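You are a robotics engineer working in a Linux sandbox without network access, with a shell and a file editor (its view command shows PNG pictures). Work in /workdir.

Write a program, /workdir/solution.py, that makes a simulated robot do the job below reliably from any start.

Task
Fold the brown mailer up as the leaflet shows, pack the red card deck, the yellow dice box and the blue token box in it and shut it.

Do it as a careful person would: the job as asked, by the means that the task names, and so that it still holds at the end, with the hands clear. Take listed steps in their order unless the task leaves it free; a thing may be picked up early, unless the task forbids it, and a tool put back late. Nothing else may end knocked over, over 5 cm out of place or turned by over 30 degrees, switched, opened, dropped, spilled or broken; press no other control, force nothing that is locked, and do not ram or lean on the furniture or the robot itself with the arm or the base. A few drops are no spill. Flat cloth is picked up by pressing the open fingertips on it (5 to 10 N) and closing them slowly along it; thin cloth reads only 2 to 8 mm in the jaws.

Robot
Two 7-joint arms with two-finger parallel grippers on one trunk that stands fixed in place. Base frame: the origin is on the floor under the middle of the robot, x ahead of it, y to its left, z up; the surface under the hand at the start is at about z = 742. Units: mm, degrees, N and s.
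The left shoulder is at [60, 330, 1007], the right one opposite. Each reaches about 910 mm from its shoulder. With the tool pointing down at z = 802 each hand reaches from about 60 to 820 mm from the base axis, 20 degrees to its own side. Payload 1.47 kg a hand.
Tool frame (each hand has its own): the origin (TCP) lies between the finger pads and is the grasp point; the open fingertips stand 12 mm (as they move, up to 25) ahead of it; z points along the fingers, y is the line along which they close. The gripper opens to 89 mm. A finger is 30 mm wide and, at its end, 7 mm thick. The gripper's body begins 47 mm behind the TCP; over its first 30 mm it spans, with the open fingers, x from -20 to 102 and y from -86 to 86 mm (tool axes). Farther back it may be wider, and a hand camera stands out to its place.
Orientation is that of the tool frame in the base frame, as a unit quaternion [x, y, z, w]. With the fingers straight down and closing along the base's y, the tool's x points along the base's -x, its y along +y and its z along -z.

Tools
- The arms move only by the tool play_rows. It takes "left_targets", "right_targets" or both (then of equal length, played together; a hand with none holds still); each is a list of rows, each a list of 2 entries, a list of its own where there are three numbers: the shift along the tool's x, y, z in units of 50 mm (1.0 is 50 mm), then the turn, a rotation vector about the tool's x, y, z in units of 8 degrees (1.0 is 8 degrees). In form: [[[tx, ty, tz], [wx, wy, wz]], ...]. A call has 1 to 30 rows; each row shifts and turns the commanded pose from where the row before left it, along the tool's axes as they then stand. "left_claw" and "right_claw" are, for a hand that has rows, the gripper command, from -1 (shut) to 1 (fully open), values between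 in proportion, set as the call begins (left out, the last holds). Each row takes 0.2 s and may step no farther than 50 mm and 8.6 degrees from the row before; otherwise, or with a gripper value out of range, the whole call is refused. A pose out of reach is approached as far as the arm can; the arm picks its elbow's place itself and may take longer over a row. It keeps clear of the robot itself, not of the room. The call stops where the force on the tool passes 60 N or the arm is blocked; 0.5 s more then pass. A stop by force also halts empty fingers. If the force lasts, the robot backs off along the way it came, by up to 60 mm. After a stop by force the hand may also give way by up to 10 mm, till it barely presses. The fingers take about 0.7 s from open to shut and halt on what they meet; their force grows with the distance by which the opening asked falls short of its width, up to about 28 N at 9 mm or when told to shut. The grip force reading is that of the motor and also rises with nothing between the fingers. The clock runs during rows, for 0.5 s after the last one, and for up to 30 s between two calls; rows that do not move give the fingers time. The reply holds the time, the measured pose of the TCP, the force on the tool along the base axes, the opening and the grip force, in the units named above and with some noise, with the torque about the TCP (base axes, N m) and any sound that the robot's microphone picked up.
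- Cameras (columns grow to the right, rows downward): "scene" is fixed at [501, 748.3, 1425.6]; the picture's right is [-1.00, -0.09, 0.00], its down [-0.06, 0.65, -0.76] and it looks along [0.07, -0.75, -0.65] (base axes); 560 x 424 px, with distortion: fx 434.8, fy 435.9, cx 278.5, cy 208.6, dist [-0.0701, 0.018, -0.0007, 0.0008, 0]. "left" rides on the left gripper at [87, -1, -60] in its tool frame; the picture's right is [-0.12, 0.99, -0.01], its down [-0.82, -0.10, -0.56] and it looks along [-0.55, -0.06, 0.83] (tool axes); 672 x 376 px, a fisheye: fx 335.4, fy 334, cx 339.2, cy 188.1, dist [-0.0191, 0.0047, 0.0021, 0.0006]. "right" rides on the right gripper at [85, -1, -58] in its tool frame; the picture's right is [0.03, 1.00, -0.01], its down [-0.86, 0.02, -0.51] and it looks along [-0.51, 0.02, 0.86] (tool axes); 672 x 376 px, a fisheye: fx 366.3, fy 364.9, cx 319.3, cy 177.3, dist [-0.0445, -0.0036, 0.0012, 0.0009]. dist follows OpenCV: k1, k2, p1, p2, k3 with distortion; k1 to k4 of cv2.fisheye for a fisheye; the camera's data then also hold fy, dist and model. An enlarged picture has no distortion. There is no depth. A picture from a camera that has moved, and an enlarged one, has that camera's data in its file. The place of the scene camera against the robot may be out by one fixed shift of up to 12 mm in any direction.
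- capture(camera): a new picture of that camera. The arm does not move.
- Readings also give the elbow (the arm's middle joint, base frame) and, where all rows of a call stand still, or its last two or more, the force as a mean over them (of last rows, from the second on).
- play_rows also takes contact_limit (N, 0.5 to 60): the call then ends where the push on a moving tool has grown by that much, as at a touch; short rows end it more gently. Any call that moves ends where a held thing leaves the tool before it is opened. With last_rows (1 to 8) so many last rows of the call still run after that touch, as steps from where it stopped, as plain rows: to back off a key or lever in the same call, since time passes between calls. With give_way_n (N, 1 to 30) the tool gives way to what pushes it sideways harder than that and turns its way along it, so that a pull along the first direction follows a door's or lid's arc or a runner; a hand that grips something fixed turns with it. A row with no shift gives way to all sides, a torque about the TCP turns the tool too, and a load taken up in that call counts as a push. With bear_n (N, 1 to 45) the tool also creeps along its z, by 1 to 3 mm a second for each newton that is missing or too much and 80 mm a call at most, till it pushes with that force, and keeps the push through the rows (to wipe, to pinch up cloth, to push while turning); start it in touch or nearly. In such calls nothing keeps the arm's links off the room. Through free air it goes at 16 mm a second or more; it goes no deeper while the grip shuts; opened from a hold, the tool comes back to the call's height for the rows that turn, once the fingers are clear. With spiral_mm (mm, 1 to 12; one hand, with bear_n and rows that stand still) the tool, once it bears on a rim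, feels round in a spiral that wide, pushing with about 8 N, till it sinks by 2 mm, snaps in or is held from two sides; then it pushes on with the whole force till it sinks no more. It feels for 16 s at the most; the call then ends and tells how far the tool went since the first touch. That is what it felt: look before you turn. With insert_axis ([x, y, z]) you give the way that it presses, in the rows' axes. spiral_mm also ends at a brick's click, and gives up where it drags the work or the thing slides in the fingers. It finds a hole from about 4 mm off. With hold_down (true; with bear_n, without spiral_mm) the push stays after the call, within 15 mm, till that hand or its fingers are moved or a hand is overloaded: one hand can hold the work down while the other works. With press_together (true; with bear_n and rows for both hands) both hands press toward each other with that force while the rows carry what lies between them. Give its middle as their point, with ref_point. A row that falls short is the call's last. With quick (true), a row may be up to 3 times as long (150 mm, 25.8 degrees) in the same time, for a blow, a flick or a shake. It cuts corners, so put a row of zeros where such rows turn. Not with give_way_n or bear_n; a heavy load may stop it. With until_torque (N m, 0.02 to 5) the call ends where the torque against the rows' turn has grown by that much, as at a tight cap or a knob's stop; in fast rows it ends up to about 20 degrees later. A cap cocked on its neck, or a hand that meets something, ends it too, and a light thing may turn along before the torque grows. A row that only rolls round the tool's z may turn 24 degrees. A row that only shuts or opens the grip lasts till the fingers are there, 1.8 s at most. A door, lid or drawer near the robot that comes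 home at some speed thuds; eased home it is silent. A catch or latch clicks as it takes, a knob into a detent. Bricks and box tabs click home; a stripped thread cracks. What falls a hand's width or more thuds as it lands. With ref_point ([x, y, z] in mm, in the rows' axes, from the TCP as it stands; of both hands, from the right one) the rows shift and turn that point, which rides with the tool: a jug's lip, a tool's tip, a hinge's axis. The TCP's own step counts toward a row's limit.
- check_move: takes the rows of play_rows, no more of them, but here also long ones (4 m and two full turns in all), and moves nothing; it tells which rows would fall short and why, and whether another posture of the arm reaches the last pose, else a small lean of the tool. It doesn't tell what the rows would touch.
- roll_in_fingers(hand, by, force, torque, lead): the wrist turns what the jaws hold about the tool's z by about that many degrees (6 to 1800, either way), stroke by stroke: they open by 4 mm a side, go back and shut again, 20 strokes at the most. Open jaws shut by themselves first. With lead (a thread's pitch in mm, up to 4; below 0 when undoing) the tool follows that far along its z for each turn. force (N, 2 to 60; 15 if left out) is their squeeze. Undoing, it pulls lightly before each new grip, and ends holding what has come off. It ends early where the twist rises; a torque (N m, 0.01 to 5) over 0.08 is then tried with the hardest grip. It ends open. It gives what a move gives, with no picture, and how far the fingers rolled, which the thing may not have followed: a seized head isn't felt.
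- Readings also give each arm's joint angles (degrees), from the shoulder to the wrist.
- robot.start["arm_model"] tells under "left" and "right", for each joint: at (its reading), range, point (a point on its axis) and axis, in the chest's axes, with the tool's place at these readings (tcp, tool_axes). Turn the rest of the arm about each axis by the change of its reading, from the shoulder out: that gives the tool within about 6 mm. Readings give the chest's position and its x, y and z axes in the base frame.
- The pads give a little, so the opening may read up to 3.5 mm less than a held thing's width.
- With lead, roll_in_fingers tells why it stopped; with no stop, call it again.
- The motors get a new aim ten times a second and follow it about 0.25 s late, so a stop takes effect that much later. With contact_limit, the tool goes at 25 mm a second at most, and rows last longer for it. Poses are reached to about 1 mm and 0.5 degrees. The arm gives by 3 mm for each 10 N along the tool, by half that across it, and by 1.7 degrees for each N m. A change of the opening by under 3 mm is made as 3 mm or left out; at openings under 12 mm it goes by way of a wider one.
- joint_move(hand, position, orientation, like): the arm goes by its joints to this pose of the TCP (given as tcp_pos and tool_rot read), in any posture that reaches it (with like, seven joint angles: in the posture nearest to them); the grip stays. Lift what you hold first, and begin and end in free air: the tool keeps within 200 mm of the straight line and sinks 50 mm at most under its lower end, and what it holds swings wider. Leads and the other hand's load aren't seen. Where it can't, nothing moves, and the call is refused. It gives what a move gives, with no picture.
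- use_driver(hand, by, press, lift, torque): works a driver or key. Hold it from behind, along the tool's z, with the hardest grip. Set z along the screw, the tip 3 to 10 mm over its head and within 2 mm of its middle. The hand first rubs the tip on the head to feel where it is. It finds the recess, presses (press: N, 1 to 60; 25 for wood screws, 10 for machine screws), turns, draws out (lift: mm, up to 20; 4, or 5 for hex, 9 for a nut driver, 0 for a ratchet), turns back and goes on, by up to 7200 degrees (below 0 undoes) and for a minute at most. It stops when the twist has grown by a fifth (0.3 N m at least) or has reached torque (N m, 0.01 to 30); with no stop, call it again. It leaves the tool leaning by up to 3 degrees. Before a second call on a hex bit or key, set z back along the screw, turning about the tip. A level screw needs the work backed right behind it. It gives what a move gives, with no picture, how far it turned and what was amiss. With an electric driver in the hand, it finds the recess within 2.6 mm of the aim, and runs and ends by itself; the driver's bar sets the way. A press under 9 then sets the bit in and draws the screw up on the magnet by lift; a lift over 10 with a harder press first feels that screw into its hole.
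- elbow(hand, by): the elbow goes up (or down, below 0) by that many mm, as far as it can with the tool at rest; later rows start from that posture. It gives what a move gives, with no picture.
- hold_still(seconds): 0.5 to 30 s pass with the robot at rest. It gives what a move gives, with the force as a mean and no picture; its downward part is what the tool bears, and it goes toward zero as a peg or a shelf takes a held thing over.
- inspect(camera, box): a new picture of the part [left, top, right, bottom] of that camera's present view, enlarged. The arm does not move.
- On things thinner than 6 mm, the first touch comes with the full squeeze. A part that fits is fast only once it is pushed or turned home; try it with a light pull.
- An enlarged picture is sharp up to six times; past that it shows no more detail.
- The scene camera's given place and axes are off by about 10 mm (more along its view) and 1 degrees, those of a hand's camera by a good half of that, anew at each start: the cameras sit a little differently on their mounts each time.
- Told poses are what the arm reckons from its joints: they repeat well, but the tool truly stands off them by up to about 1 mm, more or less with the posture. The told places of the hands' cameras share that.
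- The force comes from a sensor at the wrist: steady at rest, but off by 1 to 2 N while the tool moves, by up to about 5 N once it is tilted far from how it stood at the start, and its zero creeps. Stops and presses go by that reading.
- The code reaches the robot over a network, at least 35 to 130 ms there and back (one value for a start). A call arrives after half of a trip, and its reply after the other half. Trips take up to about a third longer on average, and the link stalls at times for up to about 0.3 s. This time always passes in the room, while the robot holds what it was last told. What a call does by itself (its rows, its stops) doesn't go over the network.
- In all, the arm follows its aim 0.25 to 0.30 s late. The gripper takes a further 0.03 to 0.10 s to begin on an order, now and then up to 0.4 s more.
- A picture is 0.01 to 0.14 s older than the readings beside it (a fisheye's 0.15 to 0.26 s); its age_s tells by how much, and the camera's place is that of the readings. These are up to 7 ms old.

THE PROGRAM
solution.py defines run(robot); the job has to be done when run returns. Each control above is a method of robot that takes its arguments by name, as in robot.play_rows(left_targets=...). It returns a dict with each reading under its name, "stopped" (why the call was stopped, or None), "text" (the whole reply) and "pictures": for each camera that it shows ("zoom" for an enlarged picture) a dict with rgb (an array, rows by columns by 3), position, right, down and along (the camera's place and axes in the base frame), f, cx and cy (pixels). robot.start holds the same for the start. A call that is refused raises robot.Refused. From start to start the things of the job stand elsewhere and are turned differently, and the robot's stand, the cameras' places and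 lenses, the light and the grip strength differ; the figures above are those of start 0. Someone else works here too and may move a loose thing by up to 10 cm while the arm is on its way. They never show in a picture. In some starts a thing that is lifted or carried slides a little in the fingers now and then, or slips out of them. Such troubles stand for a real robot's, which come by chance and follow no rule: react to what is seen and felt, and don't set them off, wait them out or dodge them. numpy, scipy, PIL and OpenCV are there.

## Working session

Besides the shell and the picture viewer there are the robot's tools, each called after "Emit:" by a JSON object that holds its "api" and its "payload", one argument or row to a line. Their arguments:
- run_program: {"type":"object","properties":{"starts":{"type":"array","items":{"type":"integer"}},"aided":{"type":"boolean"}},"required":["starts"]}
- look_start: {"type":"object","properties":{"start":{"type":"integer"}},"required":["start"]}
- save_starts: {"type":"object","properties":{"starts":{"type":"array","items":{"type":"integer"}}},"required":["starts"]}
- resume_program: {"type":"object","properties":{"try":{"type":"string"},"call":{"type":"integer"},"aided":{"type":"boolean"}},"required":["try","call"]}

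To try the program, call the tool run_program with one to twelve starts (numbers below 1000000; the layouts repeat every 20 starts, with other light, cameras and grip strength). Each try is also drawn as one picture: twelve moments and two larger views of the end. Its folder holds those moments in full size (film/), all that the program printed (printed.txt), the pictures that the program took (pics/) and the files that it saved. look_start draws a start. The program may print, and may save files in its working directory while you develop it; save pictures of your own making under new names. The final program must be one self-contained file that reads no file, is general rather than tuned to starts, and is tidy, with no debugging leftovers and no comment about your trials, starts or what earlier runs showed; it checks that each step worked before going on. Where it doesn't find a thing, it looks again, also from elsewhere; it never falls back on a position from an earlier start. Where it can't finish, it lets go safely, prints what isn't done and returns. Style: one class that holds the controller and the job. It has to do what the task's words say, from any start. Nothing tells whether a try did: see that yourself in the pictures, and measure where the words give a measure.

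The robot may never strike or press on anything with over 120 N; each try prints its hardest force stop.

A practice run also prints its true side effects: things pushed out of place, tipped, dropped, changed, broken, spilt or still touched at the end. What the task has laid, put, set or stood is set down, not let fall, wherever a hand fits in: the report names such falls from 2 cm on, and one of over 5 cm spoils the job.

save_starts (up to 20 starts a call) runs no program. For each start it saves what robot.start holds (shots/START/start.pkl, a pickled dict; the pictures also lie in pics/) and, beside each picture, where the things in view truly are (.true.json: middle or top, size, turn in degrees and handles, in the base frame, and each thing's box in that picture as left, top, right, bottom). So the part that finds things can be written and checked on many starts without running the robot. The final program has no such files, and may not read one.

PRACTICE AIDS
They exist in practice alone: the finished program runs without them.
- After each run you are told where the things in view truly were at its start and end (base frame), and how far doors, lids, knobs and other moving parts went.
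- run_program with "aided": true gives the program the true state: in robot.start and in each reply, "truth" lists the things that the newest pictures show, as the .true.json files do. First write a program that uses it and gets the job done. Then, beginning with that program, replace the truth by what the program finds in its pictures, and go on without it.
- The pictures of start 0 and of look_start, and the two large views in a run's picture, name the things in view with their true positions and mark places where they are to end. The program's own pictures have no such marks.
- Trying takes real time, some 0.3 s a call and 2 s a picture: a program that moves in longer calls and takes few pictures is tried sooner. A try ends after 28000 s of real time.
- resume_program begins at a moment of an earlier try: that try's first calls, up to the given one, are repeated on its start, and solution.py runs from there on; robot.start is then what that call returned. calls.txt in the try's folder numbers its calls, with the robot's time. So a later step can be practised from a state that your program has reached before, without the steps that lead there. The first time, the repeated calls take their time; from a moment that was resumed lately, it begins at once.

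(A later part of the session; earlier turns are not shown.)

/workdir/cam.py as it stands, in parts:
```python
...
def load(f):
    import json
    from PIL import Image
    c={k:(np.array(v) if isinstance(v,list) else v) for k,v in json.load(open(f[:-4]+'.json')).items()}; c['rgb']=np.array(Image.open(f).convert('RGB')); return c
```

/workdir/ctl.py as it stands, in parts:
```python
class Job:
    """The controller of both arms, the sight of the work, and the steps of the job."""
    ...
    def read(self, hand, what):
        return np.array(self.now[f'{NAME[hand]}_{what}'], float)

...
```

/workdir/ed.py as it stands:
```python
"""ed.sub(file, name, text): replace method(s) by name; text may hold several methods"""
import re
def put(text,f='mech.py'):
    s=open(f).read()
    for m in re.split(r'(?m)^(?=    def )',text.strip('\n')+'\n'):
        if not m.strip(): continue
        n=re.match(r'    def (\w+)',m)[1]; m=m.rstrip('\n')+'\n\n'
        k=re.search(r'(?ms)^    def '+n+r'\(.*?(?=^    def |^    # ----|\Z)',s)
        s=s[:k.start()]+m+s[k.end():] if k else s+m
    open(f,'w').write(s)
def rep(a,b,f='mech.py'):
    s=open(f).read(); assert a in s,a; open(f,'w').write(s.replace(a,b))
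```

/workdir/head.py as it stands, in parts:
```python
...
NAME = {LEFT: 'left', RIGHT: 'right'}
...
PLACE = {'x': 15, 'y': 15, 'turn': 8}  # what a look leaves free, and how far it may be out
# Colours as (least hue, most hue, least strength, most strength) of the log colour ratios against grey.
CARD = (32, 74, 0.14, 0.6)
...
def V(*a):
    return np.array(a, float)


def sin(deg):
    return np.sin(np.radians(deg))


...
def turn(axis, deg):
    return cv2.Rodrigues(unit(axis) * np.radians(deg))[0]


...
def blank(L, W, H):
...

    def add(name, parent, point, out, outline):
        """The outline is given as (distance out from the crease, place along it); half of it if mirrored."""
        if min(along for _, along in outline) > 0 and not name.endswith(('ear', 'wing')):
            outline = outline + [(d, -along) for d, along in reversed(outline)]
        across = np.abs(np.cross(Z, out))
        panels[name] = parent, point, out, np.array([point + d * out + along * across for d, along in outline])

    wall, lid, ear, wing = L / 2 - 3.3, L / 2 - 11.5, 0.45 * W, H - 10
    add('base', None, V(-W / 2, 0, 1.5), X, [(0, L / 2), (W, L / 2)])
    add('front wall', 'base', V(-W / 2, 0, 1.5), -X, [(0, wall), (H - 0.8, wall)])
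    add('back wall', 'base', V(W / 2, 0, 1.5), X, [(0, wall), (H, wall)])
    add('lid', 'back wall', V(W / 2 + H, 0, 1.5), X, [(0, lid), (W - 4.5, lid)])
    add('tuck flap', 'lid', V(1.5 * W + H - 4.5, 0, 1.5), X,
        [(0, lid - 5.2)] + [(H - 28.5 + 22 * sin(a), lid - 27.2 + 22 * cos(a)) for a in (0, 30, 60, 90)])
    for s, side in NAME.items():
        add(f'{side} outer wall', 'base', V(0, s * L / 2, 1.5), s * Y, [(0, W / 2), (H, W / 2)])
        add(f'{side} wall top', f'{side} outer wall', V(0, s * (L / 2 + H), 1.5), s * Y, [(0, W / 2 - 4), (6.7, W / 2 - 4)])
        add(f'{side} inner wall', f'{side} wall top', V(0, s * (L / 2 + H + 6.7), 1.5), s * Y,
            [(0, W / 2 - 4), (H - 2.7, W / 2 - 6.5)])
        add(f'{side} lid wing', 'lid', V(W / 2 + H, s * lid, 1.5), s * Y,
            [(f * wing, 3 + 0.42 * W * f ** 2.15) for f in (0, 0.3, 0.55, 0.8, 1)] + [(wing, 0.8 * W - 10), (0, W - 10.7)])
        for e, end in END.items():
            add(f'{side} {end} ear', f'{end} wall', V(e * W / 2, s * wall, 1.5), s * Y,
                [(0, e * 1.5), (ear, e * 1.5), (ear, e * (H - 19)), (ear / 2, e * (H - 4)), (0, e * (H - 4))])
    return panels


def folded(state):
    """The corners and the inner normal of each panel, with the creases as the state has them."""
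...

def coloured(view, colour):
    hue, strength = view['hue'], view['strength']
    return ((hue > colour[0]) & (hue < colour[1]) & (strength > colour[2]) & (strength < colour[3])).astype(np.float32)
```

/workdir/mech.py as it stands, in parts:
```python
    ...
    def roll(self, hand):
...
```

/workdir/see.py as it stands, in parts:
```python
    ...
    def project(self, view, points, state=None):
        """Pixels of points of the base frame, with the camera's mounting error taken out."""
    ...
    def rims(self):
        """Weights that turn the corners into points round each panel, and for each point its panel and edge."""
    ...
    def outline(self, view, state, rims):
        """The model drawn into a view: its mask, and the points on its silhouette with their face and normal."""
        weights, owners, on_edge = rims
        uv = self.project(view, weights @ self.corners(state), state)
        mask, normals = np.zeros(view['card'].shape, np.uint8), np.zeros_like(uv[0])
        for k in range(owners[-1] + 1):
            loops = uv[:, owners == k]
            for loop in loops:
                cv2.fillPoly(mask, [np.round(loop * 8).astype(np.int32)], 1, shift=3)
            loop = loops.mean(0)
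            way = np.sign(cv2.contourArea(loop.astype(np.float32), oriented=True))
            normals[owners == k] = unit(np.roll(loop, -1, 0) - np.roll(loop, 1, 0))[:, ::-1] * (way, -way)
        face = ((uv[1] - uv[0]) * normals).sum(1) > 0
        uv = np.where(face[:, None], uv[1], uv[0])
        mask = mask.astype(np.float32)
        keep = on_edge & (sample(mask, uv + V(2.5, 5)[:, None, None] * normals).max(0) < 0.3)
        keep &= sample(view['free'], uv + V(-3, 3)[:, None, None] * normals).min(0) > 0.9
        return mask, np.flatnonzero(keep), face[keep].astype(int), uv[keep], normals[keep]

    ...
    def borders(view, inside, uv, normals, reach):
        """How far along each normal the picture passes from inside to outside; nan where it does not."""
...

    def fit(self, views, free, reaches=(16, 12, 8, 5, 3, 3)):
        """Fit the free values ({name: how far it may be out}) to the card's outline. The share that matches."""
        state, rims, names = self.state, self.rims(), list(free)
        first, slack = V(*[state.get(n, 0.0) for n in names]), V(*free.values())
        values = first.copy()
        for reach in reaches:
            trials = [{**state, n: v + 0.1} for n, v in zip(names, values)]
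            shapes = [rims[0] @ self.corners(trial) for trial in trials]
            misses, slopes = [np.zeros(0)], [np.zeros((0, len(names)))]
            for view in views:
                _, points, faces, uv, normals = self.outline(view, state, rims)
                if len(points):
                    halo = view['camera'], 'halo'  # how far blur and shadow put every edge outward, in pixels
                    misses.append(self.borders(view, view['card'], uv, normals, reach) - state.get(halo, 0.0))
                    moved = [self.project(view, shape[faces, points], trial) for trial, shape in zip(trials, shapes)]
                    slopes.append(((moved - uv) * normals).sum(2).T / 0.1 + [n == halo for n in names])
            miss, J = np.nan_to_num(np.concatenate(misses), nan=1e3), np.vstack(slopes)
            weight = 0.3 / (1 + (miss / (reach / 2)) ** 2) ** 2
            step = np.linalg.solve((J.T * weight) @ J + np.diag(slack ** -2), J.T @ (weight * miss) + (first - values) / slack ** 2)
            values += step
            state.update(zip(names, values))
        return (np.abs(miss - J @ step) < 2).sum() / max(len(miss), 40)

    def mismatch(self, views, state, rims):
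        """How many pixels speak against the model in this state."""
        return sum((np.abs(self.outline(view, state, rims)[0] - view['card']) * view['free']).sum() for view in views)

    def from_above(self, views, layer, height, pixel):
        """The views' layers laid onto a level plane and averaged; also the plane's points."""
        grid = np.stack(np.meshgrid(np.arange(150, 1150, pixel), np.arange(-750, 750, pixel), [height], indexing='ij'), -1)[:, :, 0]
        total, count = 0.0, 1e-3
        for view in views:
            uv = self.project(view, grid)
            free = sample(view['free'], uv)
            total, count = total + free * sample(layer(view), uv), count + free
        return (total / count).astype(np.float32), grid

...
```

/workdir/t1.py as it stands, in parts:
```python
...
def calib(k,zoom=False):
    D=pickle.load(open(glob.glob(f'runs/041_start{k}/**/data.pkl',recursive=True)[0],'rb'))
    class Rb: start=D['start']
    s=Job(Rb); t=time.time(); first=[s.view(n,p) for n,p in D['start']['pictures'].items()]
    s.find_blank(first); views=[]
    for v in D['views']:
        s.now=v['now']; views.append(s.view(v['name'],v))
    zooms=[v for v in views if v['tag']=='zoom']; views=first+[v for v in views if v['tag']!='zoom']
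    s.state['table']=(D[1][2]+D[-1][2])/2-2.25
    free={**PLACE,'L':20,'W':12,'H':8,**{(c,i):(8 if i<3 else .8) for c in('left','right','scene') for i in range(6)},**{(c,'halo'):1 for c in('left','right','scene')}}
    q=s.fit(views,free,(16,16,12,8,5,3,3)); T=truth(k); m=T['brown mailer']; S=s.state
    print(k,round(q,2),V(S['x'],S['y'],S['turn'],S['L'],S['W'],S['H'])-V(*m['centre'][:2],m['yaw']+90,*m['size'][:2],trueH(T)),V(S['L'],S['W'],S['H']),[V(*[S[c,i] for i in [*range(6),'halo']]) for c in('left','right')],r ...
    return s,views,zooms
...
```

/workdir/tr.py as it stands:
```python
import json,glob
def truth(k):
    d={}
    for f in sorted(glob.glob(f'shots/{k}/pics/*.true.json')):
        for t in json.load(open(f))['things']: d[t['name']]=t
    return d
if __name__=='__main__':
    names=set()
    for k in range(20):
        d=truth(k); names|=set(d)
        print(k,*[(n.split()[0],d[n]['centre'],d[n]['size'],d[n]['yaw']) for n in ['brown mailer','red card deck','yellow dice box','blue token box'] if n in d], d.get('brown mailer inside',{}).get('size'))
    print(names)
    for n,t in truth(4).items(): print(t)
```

View /workdir/v/a.png

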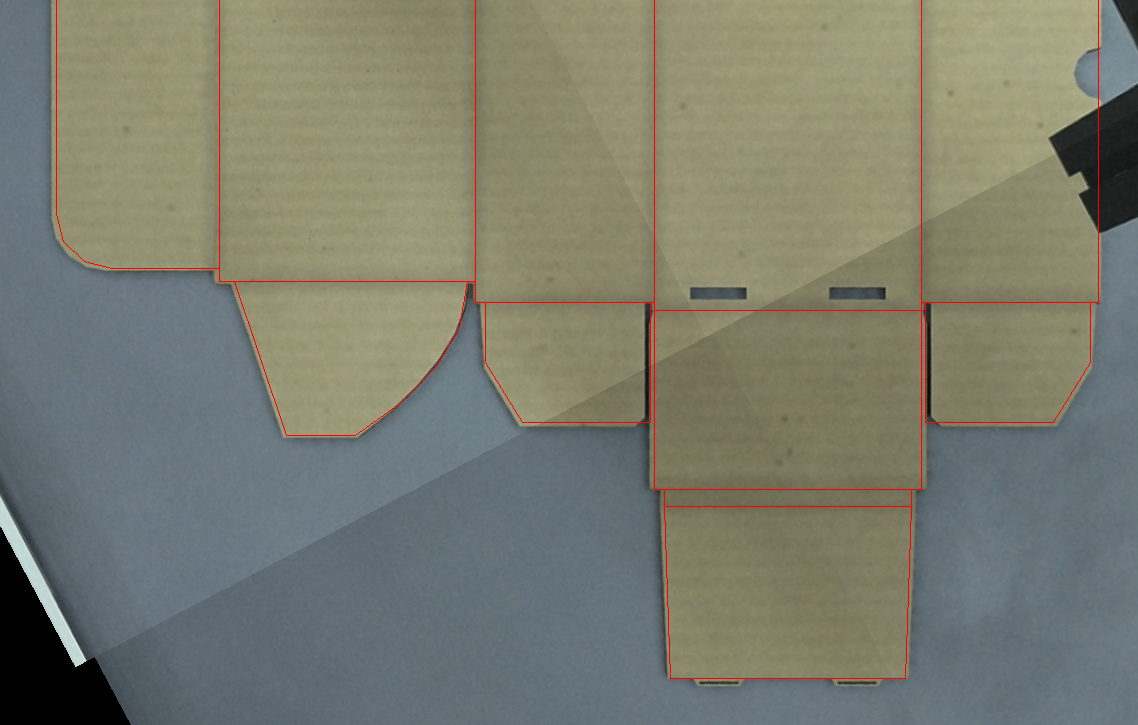

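```bash
cd /workdir && python3 - <<'E'
from ed import *
rep("[(0, W / 2), (H, W / 2)]","[(0, W / 2 + 1.3), (H, W / 2 + 1.3)]",'head.py')
rep("(ear / 2, e * (H - 4)), (0, e * (H - 4))","(ear / 2, e * (H - 3.7)), (0, e * (H - 3))",'head.py')
rep("0.45 * W, H - 10","0.455 * W, H - 9.7",'head.py')
rep("(H - 28.5 + 22 * sin(a), lid - 27.2 + 22","(H - 28 + 22 * sin(a), lid - 26.8 + 22",'head.py'); rep("lid - 5.2","lid - 4.8",'head.py')
from t1 import *
for k in(0,3,6,11):
    s,views,zooms=calib(k); o=[]
    for v in [v for v in views if v['camera']=='left']+zooms:
        m=cv2.erode(s.outline(v,s.state,s.rims())[0]*v['free'],np.ones((7,7)))>0; o.append(np.median(-np.diff(np.log(v['smooth']))[m],0))
    print(np.array(o).T)
E
```

```text
0 0.98 [ 0.11 -0.19 -0.57  1.84  0.79  0.65] [200.84 121.79  72.97] [array([ 0.02,  0.62, -1.85, -0.26,  0.26, -0.13,  0.19]), array([-0.08, -2.94,  4.17,  0.02, -0.01,  0.77,  0.19])] 1.2
[[0.13 0.13 0.14 0.14 0.12 0.11 0.11 0.11]
 [0.37 0.37 0.37 0.39 0.39 0.38 0.38 0.38]]
3 0.99 [-0.14 -0.1  -0.3   1.27  0.74  0.39] [188.27 112.74  69.58] [array([ 2.58, -4.48, -0.82, -0.14, -0.22, -0.17,  0.1 ]), array([ 0.34,  1.28, -6.16, -0.32, -0.01,  0.79,  0.14])] 1.2
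[[0.14 0.14 0.14 0.14 0.19 0.18 0.18 0.18]
 [0.19 0.19 0.19 0.2  0.21 0.21 0.21 0.21]]
6 0.99 [ 0.46 -0.42  0.23  0.05 -0.08  0.19] [197.05 123.92  68.36] [array([-0.62,  1.98, -1.09, -0.06,  0.17,  0.1 ,  0.3 ]), array([-0.27, -5.15,  6.81,  0.27,  0.15,  0.03,  0.42])] 1.2
[[0.18 0.18 0.18 0.19  nan 0.17 0.15 0.16]
 [0.2  0.2  0.2  0.2   nan 0.22 0.22 0.22]]
11 0.99 [ 0.04 -0.2   0.02  1.87  1.43  0.18] [189.87 108.43  71.71] [array([ 2.33, -3.4 , -6.77,  0.13,  0.45, -0.31, -0.07]), array([ 3.83, -2.03,  2.02, -0.45,  0.08,  0.38,  0.03])] 1.2
[[0.12 0.12 0.12 0.12 0.02 0.02 0.02 0.01]
 [0.2  0.2  0.2  0.21 0.22 0.23 0.22 0.22]]
numpy/_core/fromnumeric.py:3860: RuntimeWarning: Mean of empty slice.
  return _methods._mean(a, axis=axis, dtype=dtype,
numpy/_core/_methods.py:136: RuntimeWarning: invalid value encountered in divide
  ret = um.true_divide(
```

```bash
cd /workdir && python3 - <<'E'
from ed import *
f='head.py'
rep('''def coloured(view, colour):
    hue, strength = view['hue'], view['strength']
    return ((hue > colour[0]) & (hue < colour[1]) & (strength > colour[2]) & (strength < colour[3])).astype(np.float32)


''','',f)
s=open(f).read(); a=s.index('# Colours as'); b=s.index('def V(')
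s=s[:a]+'''MAILER = 'brown mailer'
# The things to pack, from the bottom of the stack up, with their rough sizes.
ITEMS = {'red card deck': (91, 58, 16), 'blue token box': (73, 50, 16), 'yellow dice box': (84, 36, 16)}
# Colours as (least hue, most hue, least strength, most strength) of the log colour ratios against grey.
COLOURS = {MAILER: (32, 74, 0.14, 0.6), 'red card deck': (-15, 27, 0.4, 3),
           'blue token box': (-155, -105, 0.3, 3), 'yellow dice box': (68, 95, 0.6, 3)}


'''+s[b:]; open(f,'w').write(s)
f='see.py'
put('''
    def view(self, camera, pictures):
        """A picture with the things' colours and the robot's own parts marked in it."""
        kind = 'zoom' if 'zoom' in pictures else camera
        view = dict(pictures[kind], camera=camera)
        view['axes'] = np.column_stack([view['right'], view['down'], view['along']])
        rgb = view['smooth'] = cv2.GaussianBlur(view['rgb'].astype(np.float32), (0, 0), 0.8) + 12
        ratios = -np.diff(np.log(rgb))
        if kind not in self.grey:
            plain = ratios[(rgb.max(2) > 60) & (np.abs(ratios).sum(2) < 0.6)]
            self.grey[kind] = np.median(plain[plain.sum(1) < np.percentile(plain.sum(1), 20) + 0.25], 0)
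        a, b = np.moveaxis(ratios - self.grey[kind], 2, 0)
        hue, strength = np.degrees(np.arctan2(b, a)), np.hypot(a, b)
        for thing, (low, high, weak, strong) in COLOURS.items():
            mask = ((hue > low) & (hue < high) & (strength > weak) & (strength < strong)).astype(np.uint8)
            if thing in ITEMS:  # fill in their labels
                joined = cv2.morphologyEx(mask, cv2.MORPH_CLOSE, np.ones((5, 5)))
                for contour in cv2.findContours(joined, cv2.RETR_EXTERNAL, cv2.CHAIN_APPROX_SIMPLE)[0]:
                    cv2.fillConvexPoly(mask, cv2.convexHull(contour), 1)
            view[thing] = mask.astype(np.float32)
        free = cv2.erode((rgb.max(2) > 18).astype(np.uint8), np.ones((5, 5)), borderValue=0)
        for hand in NAME:
            balls = self.balls(hand)
            d = (balls[:, :3] - view['position']) @ view['axes']
            ahead = (d[:, 2] > 0.3 * np.linalg.norm(d, axis=1)) & (d[:, 2] > balls[:, 3])
            for uv, radius, depth in zip(self.project(view, balls[ahead, :3]), balls[ahead, 3], d[ahead]):
                depth = np.sqrt(depth[2] * np.linalg.norm(depth))
                cv2.circle(free, (int(uv[0]), int(uv[1])), int(view['f'] * radius / depth) + 2, 0, -1)
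        view['free'] = free.astype(np.float32)
        return view

    def corners(self, state, thing=MAILER):
        """The corners of a thing's panels in the base frame: [face, corner, xyz]. A box is one thick panel."""
        if thing in ITEMS:
            x, y, a, floor, *size = (state[thing, n] for n in ('x', 'y', 'turn', 'floor', 'L', 'W', 'H'))
            cube = np.array([[(i / 2, j / 2, k) for i, j in ((1, 1), (-1, 1), (-1, -1), (1, -1))] for k in (1, 0)])
            return cube * size @ turn(Z, a).T + V(x, y, state['table'] + floor)
        panels = folded(state).values()
        faces = np.array([np.vstack([c + side * 1.5 * n for c, n in panels]) for side in (1, -1)])
        return faces @ turn(Z, state['turn']).T + V(state['x'], state['y'], state['table'])

    def rims(self, thing=MAILER):
        """Weights that turn the corners into points round each panel; each point's panel; which are no corners."""
        weights, owners, on_edge, first = [], [], [], 0
        outlines = self.corners(self.state, thing)[:1] if thing in ITEMS else [c for c, _ in folded(self.state).values()]
        eye = np.eye(sum(map(len, outlines)))
        for k, outline in enumerate(outlines):
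            for i in range(len(outline)):
                j = (i + 1) % len(outline)
                n = int(np.linalg.norm(outline[j] - outline[i]) / 7) + 1
                weights += [eye[first + i] * (1 - f) + eye[first + j] * f for f in np.arange(n) / n]
                owners += [k] * n
                on_edge += [False] + [True] * (n - 1)
            first += len(outline)
        return np.array(weights), np.array(owners), np.array(on_edge), thing

    def search(self, views, thing, shapes, turns, pixel):
        """Search the whole table for a flat shape in the thing's colour: how well it fits (to 1), x, y and turn."""
        plan, grid = self.from_above(views, lambda view: view[thing], self.table + 12 * (thing in ITEMS), pixel)
        half, found = int(max(np.linalg.norm(shape, axis=1).max() for shape in shapes) / pixel) + 8, []
        for a in turns:
            inner = np.zeros((2 * half + 1,) * 2, np.float32)
            for shape in shapes:
                cv2.fillPoly(inner, [np.round((shape @ turn(Z, a).T)[:, 1::-1] / pixel + half).astype(np.int32)], 1)
            ring = cv2.dilate(inner, np.ones((13, 13))) - inner
            score = cv2.filter2D(plan, -1, inner / inner.sum() - ring / ring.sum(), borderType=cv2.BORDER_CONSTANT)
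            found.append((score.max(), *grid[np.unravel_index(score.argmax(), score.shape)][:2], float(a)))
        return max(found)

    def find_blank(self, views):
        flat = [corners for corners, _ in folded(self.state).values() if corners[:, 2].max() < 20]
        score, *place = self.search(views, MAILER, flat, range(-90, 91, 3), 5.0)
        self.state.update(zip(PLACE, place))
        return score > 0.45

    def find_item(self, views, name):
        """Search the table for one of the things to pack, and measure it. True if it is there."""
        size = V(*ITEMS[name])
        shape = np.array([(i, j, 0) for i, j in ((1, 1), (-1, 1), (-1, -1), (1, -1))]) * size / 2
        score, *place = self.search(views, name, [shape], range(0, 180, 10), 3.0)
        if score < 0.5:
            return False
        self.state.update({(name, n): value for n, value in zip([*PLACE, 'floor', *'LWH'], [*place, 0.0, *size])})
        free = {(name, n): slack for n, slack in {**PLACE, 'L': 6, 'W': 4, 'H': 0.7}.items()}
        return self.fit(views, free, (10, 8, 5, 3, 3), name) > 0.4

    def find_edge(self, views):
        """The table's front edge, as its x at y = 0 and its turn."""
        evidence, count = 0.0, 1e-3
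        for view in views:
            rgb, grid = self.from_above([view], lambda view: np.log(view['smooth']), self.table, 2.0)
            bare = self.from_above([view], lambda view: 1 - view[MAILER], self.table, 2.0)[0]
            bare = cv2.erode((bare > 0.95).astype(np.float32), np.ones((9, 15)))
            step = cv2.blur(np.roll(rgb, -2, 0) - np.roll(rgb, 2, 0), (15, 1))
            step = np.abs(step.mean(2)) + 4 * np.abs(np.diff(step)).sum(2)
            evidence, count = evidence + bare * step / (step + 0.15), count + bare
        x, y = grid[..., 0], grid[..., 1]
        near, found = np.abs(y - self.origin[1]) < 400, []
        for a in np.arange(-25, 25, 0.4):
            line = np.round((x + np.tan(np.radians(a)) * y)[near] / 2).astype(int).clip(0)
            score = np.bincount(line, evidence[near]) / (np.bincount(line, count[near]) + 100)
            score[:130] = score[int((self.origin[0] + np.tan(np.radians(a)) * self.origin[1]) / 2):] = 0
            found.append((score.max(), 2.0 * score.argmax(), a))
        self.edge = max(found)[1:]
''',f)
rep("weights, owners, on_edge = rims\n        uv = self.project(view, weights @ self.corners(state), state)","weights, owners, on_edge, thing = rims\n        uv = self.project(view, weights @ self.corners(state, thing), state)",f)
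rep("np.zeros(view['card'].shape","np.zeros(view['free'].shape",f)
rep("reaches=(16, 12, 8, 5, 3, 3)):","reaches=(16, 12, 8, 5, 3, 3), thing=MAILER):",f)
rep("self.state, self.rims(), list(free)","self.state, self.rims(thing), list(free)",f)
rep("self.corners(trial) for","self.corners(trial, thing) for",f)
rep("self.borders(view, view['card'],","self.borders(view, view[thing],",f)
rep("- view['card'])","- view[MAILER])",f)
rep("to the card's outline","to a thing's outline",f); rep("max(len(miss), 40)","max(len(miss), 25)",f)
rep("first=[s.view(n,p) for n,p in D['start']['pictures'].items()]","first=[s.view(n,D['start']['pictures']) for n in D['start']['pictures']]",'t1.py')
rep("s.view(v['name'],v)","s.view(v['name'],{'zoom' if v['tag']=='zoom' else v['name']:v})",'t1.py')
E
cat > t4.py <<'E'
from t1 import *
ims=[]; EDG={}
for k in range(20):
    T=truth(k); m=T['brown mailer']; t0=time.time()
    if k in(0,3,6,11): s,views,z=calib(k); q=0
    else:
        class Rb: start=pickle.load(open(f'shots/{k}/start.pkl','rb'))
        s=Job(Rb); views=[s.view(n,Rb.start['pictures']) for n in Rb.start['pictures']]; assert s.find_blank(views)
        q=s.fit(views,{**PLACE,'L':20,'W':12,'H':8,'table':8,**{(c,i):(5 if i<3 else .6) for c in('left','right','scene') for i in range(6)}})
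    o=[]
    for n in ITEMS:
        ok=s.find_item(views,n); t=T[n]; e=V(*[s.state.get((n,i),0) for i in('x','y','turn','L','W')])-V(*t['centre'][:2],t['yaw'],*t['size'][:2]); e[2]=(e[2]+90)%180-90; o.append(f"{'' if ok else 'NO'}{e.round(1)}")
    s.find_edge(views); EDG[k]=(s.edge[0],round(float(s.edge[1]),1)); print(k,round(q,2),(s.origin-m['centre']+[0,0,1.5]).round(),*o,V(*s.edge).round(1),round(time.time()-t0,1))
    im,g=s.from_above(views,lambda v:v['smooth'],s.table,3.); im=im.astype(np.uint8); d=g[...,0]+np.tan(np.radians(s.edge[1]))*g[...,1]-s.edge[0]; im[(abs(d)<1.5)&(g[...,1]%30<10)]=(255,0,255); ims.append(im[30:300][::-1,::-1])
cv2.imwrite('v/a.png',np.vstack([np.hstack(ims[i:i+4]) for i in range(0,20,4)])[...,::-1]); pickle.dump(EDG,open('edges.pkl','wb'))
E
sed -i 's/total + free \* sample(layer(view), uv), count + free/total + (free.T * sample(layer(view), uv).T).T, count + free/; s/return (total \/ count).astype(np.float32), grid/return (total.T \/ count.T).T.astype(np.float32), grid/' see.py; python3 t4.py | grep -v array
```

```text
0 0 [ 0. -0.  0.] [ 1.3  1.4 -0.3 -1.9 -0.3] [ 1.2 -0.5  0.6 -1.9 -1.1] [-0.3 -0.7  0.3 -0.7 -0.6] [372.   11.8] 3.7
1 0.98 [3. 3. 0.] [ 3.8  2.2  0.5 -0.4 -0.6] [ 2.1  3.8  1.6 -4.2 -1.5] [ 2.6  3.6  0.2 -2.5 -2. ] [424.    2.6] 1.9
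2 0.98 [-4. -1.  7.] [-5.5  1.8 -0.6 -2.2 -0.8] [-6.5 -1.9 -0.8 -2.9 -2.7] [-5.   0.2 -0.1 -1.3 -3.3] [404.   13.8] 1.9
3 0 [-0. -0.  0.] [-0.1  0.4 -0.1 -2.2 -0.6] [-1.7  0.9 -0.5 -4.9 -1.1] [ 0.1 -0.8 -0.6 -1.1 -0.5] [458.   -8.2] 3.7
4 0.98 [ 8.  4. -2.] [ 8.6  2.8  0.3 -1.4 -2.1] [ 7.7  6.   0.3 -2.3 -0.3] [8.9 3.  0.1 0.2 0.2] [408.    0.2] 1.8
5 0.98 [ 9. -4. -2.] [13.5  4.6 -0.1  2.4  2. ] [  7.3 -11.    0.   -4.    1.5] [ 11.2 -12.6  -0.    1.    1.3] [398.   3.] 1.8
6 0 [ 0. -0. -0.] [ 1.1 -0.3  0.1 -1.7 -2.4] [-0.7  0.6  0.3 -6.5 -1.9] [ 0.3  0.1  0.3 -2.2 -2.5] [414.  -12.6] 3.4
7 0.98 [-1. -1. -2.] [ 0.8 -2.5 -0.5  0.7  1.1] [ 1.7 -1.7 -1.4  0.3  1.1] [-0.2  0.4  0.1 -1.7 -0.2] [402.    2.6] 1.9
8 0.98 [-0. -5.  9.] [-0.8 -9.3  0.9 -1.7 -1.1] [-3.4 -2.5  0.  -3.7 -2.6] [-1.5 -1.8 -0.9 -1.7 -1.7] [388.  -10.2] 1.8
9 0.98 [-4.  2. 11.] [-5.5  0.5 -0.6 -0.9 -1.4] [-6.   4.4  0.5 -4.7 -0.8] [-3.5  4.   0.1 -3.7 -1.9] [360.    7.8] 1.9
10 0.99 [ 7. -2. -2.] [11.5  5.8 -0.5  1.5  1.1] [10.7 -7.9 -0.6 -2.2  0.4] [  5.7 -12.4  -0.3  -0.1   0.6] [392.   -5.8] 1.8
11 0 [ 0. -0. -0.] [-1.   1.1  0.1 -0.6 -0.9] [ 1.1 -0.4  0.2 -0.3  1.6] [ 1.4  0.   0.3 -1.4 -0.9] [456.   -1.4] 3.7
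12 0.98 [-3. -1.  1.] [-4.1  3.9  0.  -1.7 -3.6] [-4.   1.9  0.1 -2.3 -1.3] [-2.9 -5.9 -0.5 -2.9 -2.6] [394.    3.8] 1.9
13 0.98 [-1.  3.  8.] [-3.8  9.1 -0.6 -2.9 -2.8] [-8.   3.9 -0.8 -6.1 -2.6] [-1.3 -5.8 -0.5 -3.1 -2.9] [368.   5.] 1.8
14 0.99 [-9. -2.  9.] [-10.3  -8.7   0.   -2.8  -2.3] [-19.2   9.5  -0.7 -16.8  -2.4] [-9.4  5.  -0.2 -3.1 -1.5] [370.  -1.] 1.8
15 0.98 [-2. -6.  3.] [-5.1 -6.9 -0.8  0.7  0.1] [  1.  -11.   -1.2   0.1  -1.3] [-4.3 -3.8 -0.8 -0.9 -0.8] [370.  -10.6] 1.9
16 0.98 [ 2.  3. -1.] [ 4.9  9.4 -0.9  2.4  1.5] [ 0.5 -3.7 -0.7  2.   0.8] [ 4.2 -4.5  0.3  2.5  0.3] [388. -11.] 1.9
17 0.98 [-0.  1.  2.] [-1.5  0.6  0.4 -2.5 -0.5] [ 1.1  3.  -0.  -0.2 -0.1] [-0.1  2.2 -0.2 -1.5 -0.6] [478.   9.] 1.9
18 0.99 [2. 2. 0.] [ 1.7  6.6 -0.   1.4 -1.1] [ -2.8   6.7  -0.4 -17.2   0.5] [ 2.4  0.5  0.6  0.1 -1.1] [440.   -1.8] 1.7
19 0.97 [-4. -2.  6.] [-3.3 -1.6 -0.2 -1.6 -0.4] [-2.9 -1.8 -0.6 -1.5 -0.3] [-4.2 -2.3  0.  -1.5 -1.4] [418.  -11.8] 1.8
```

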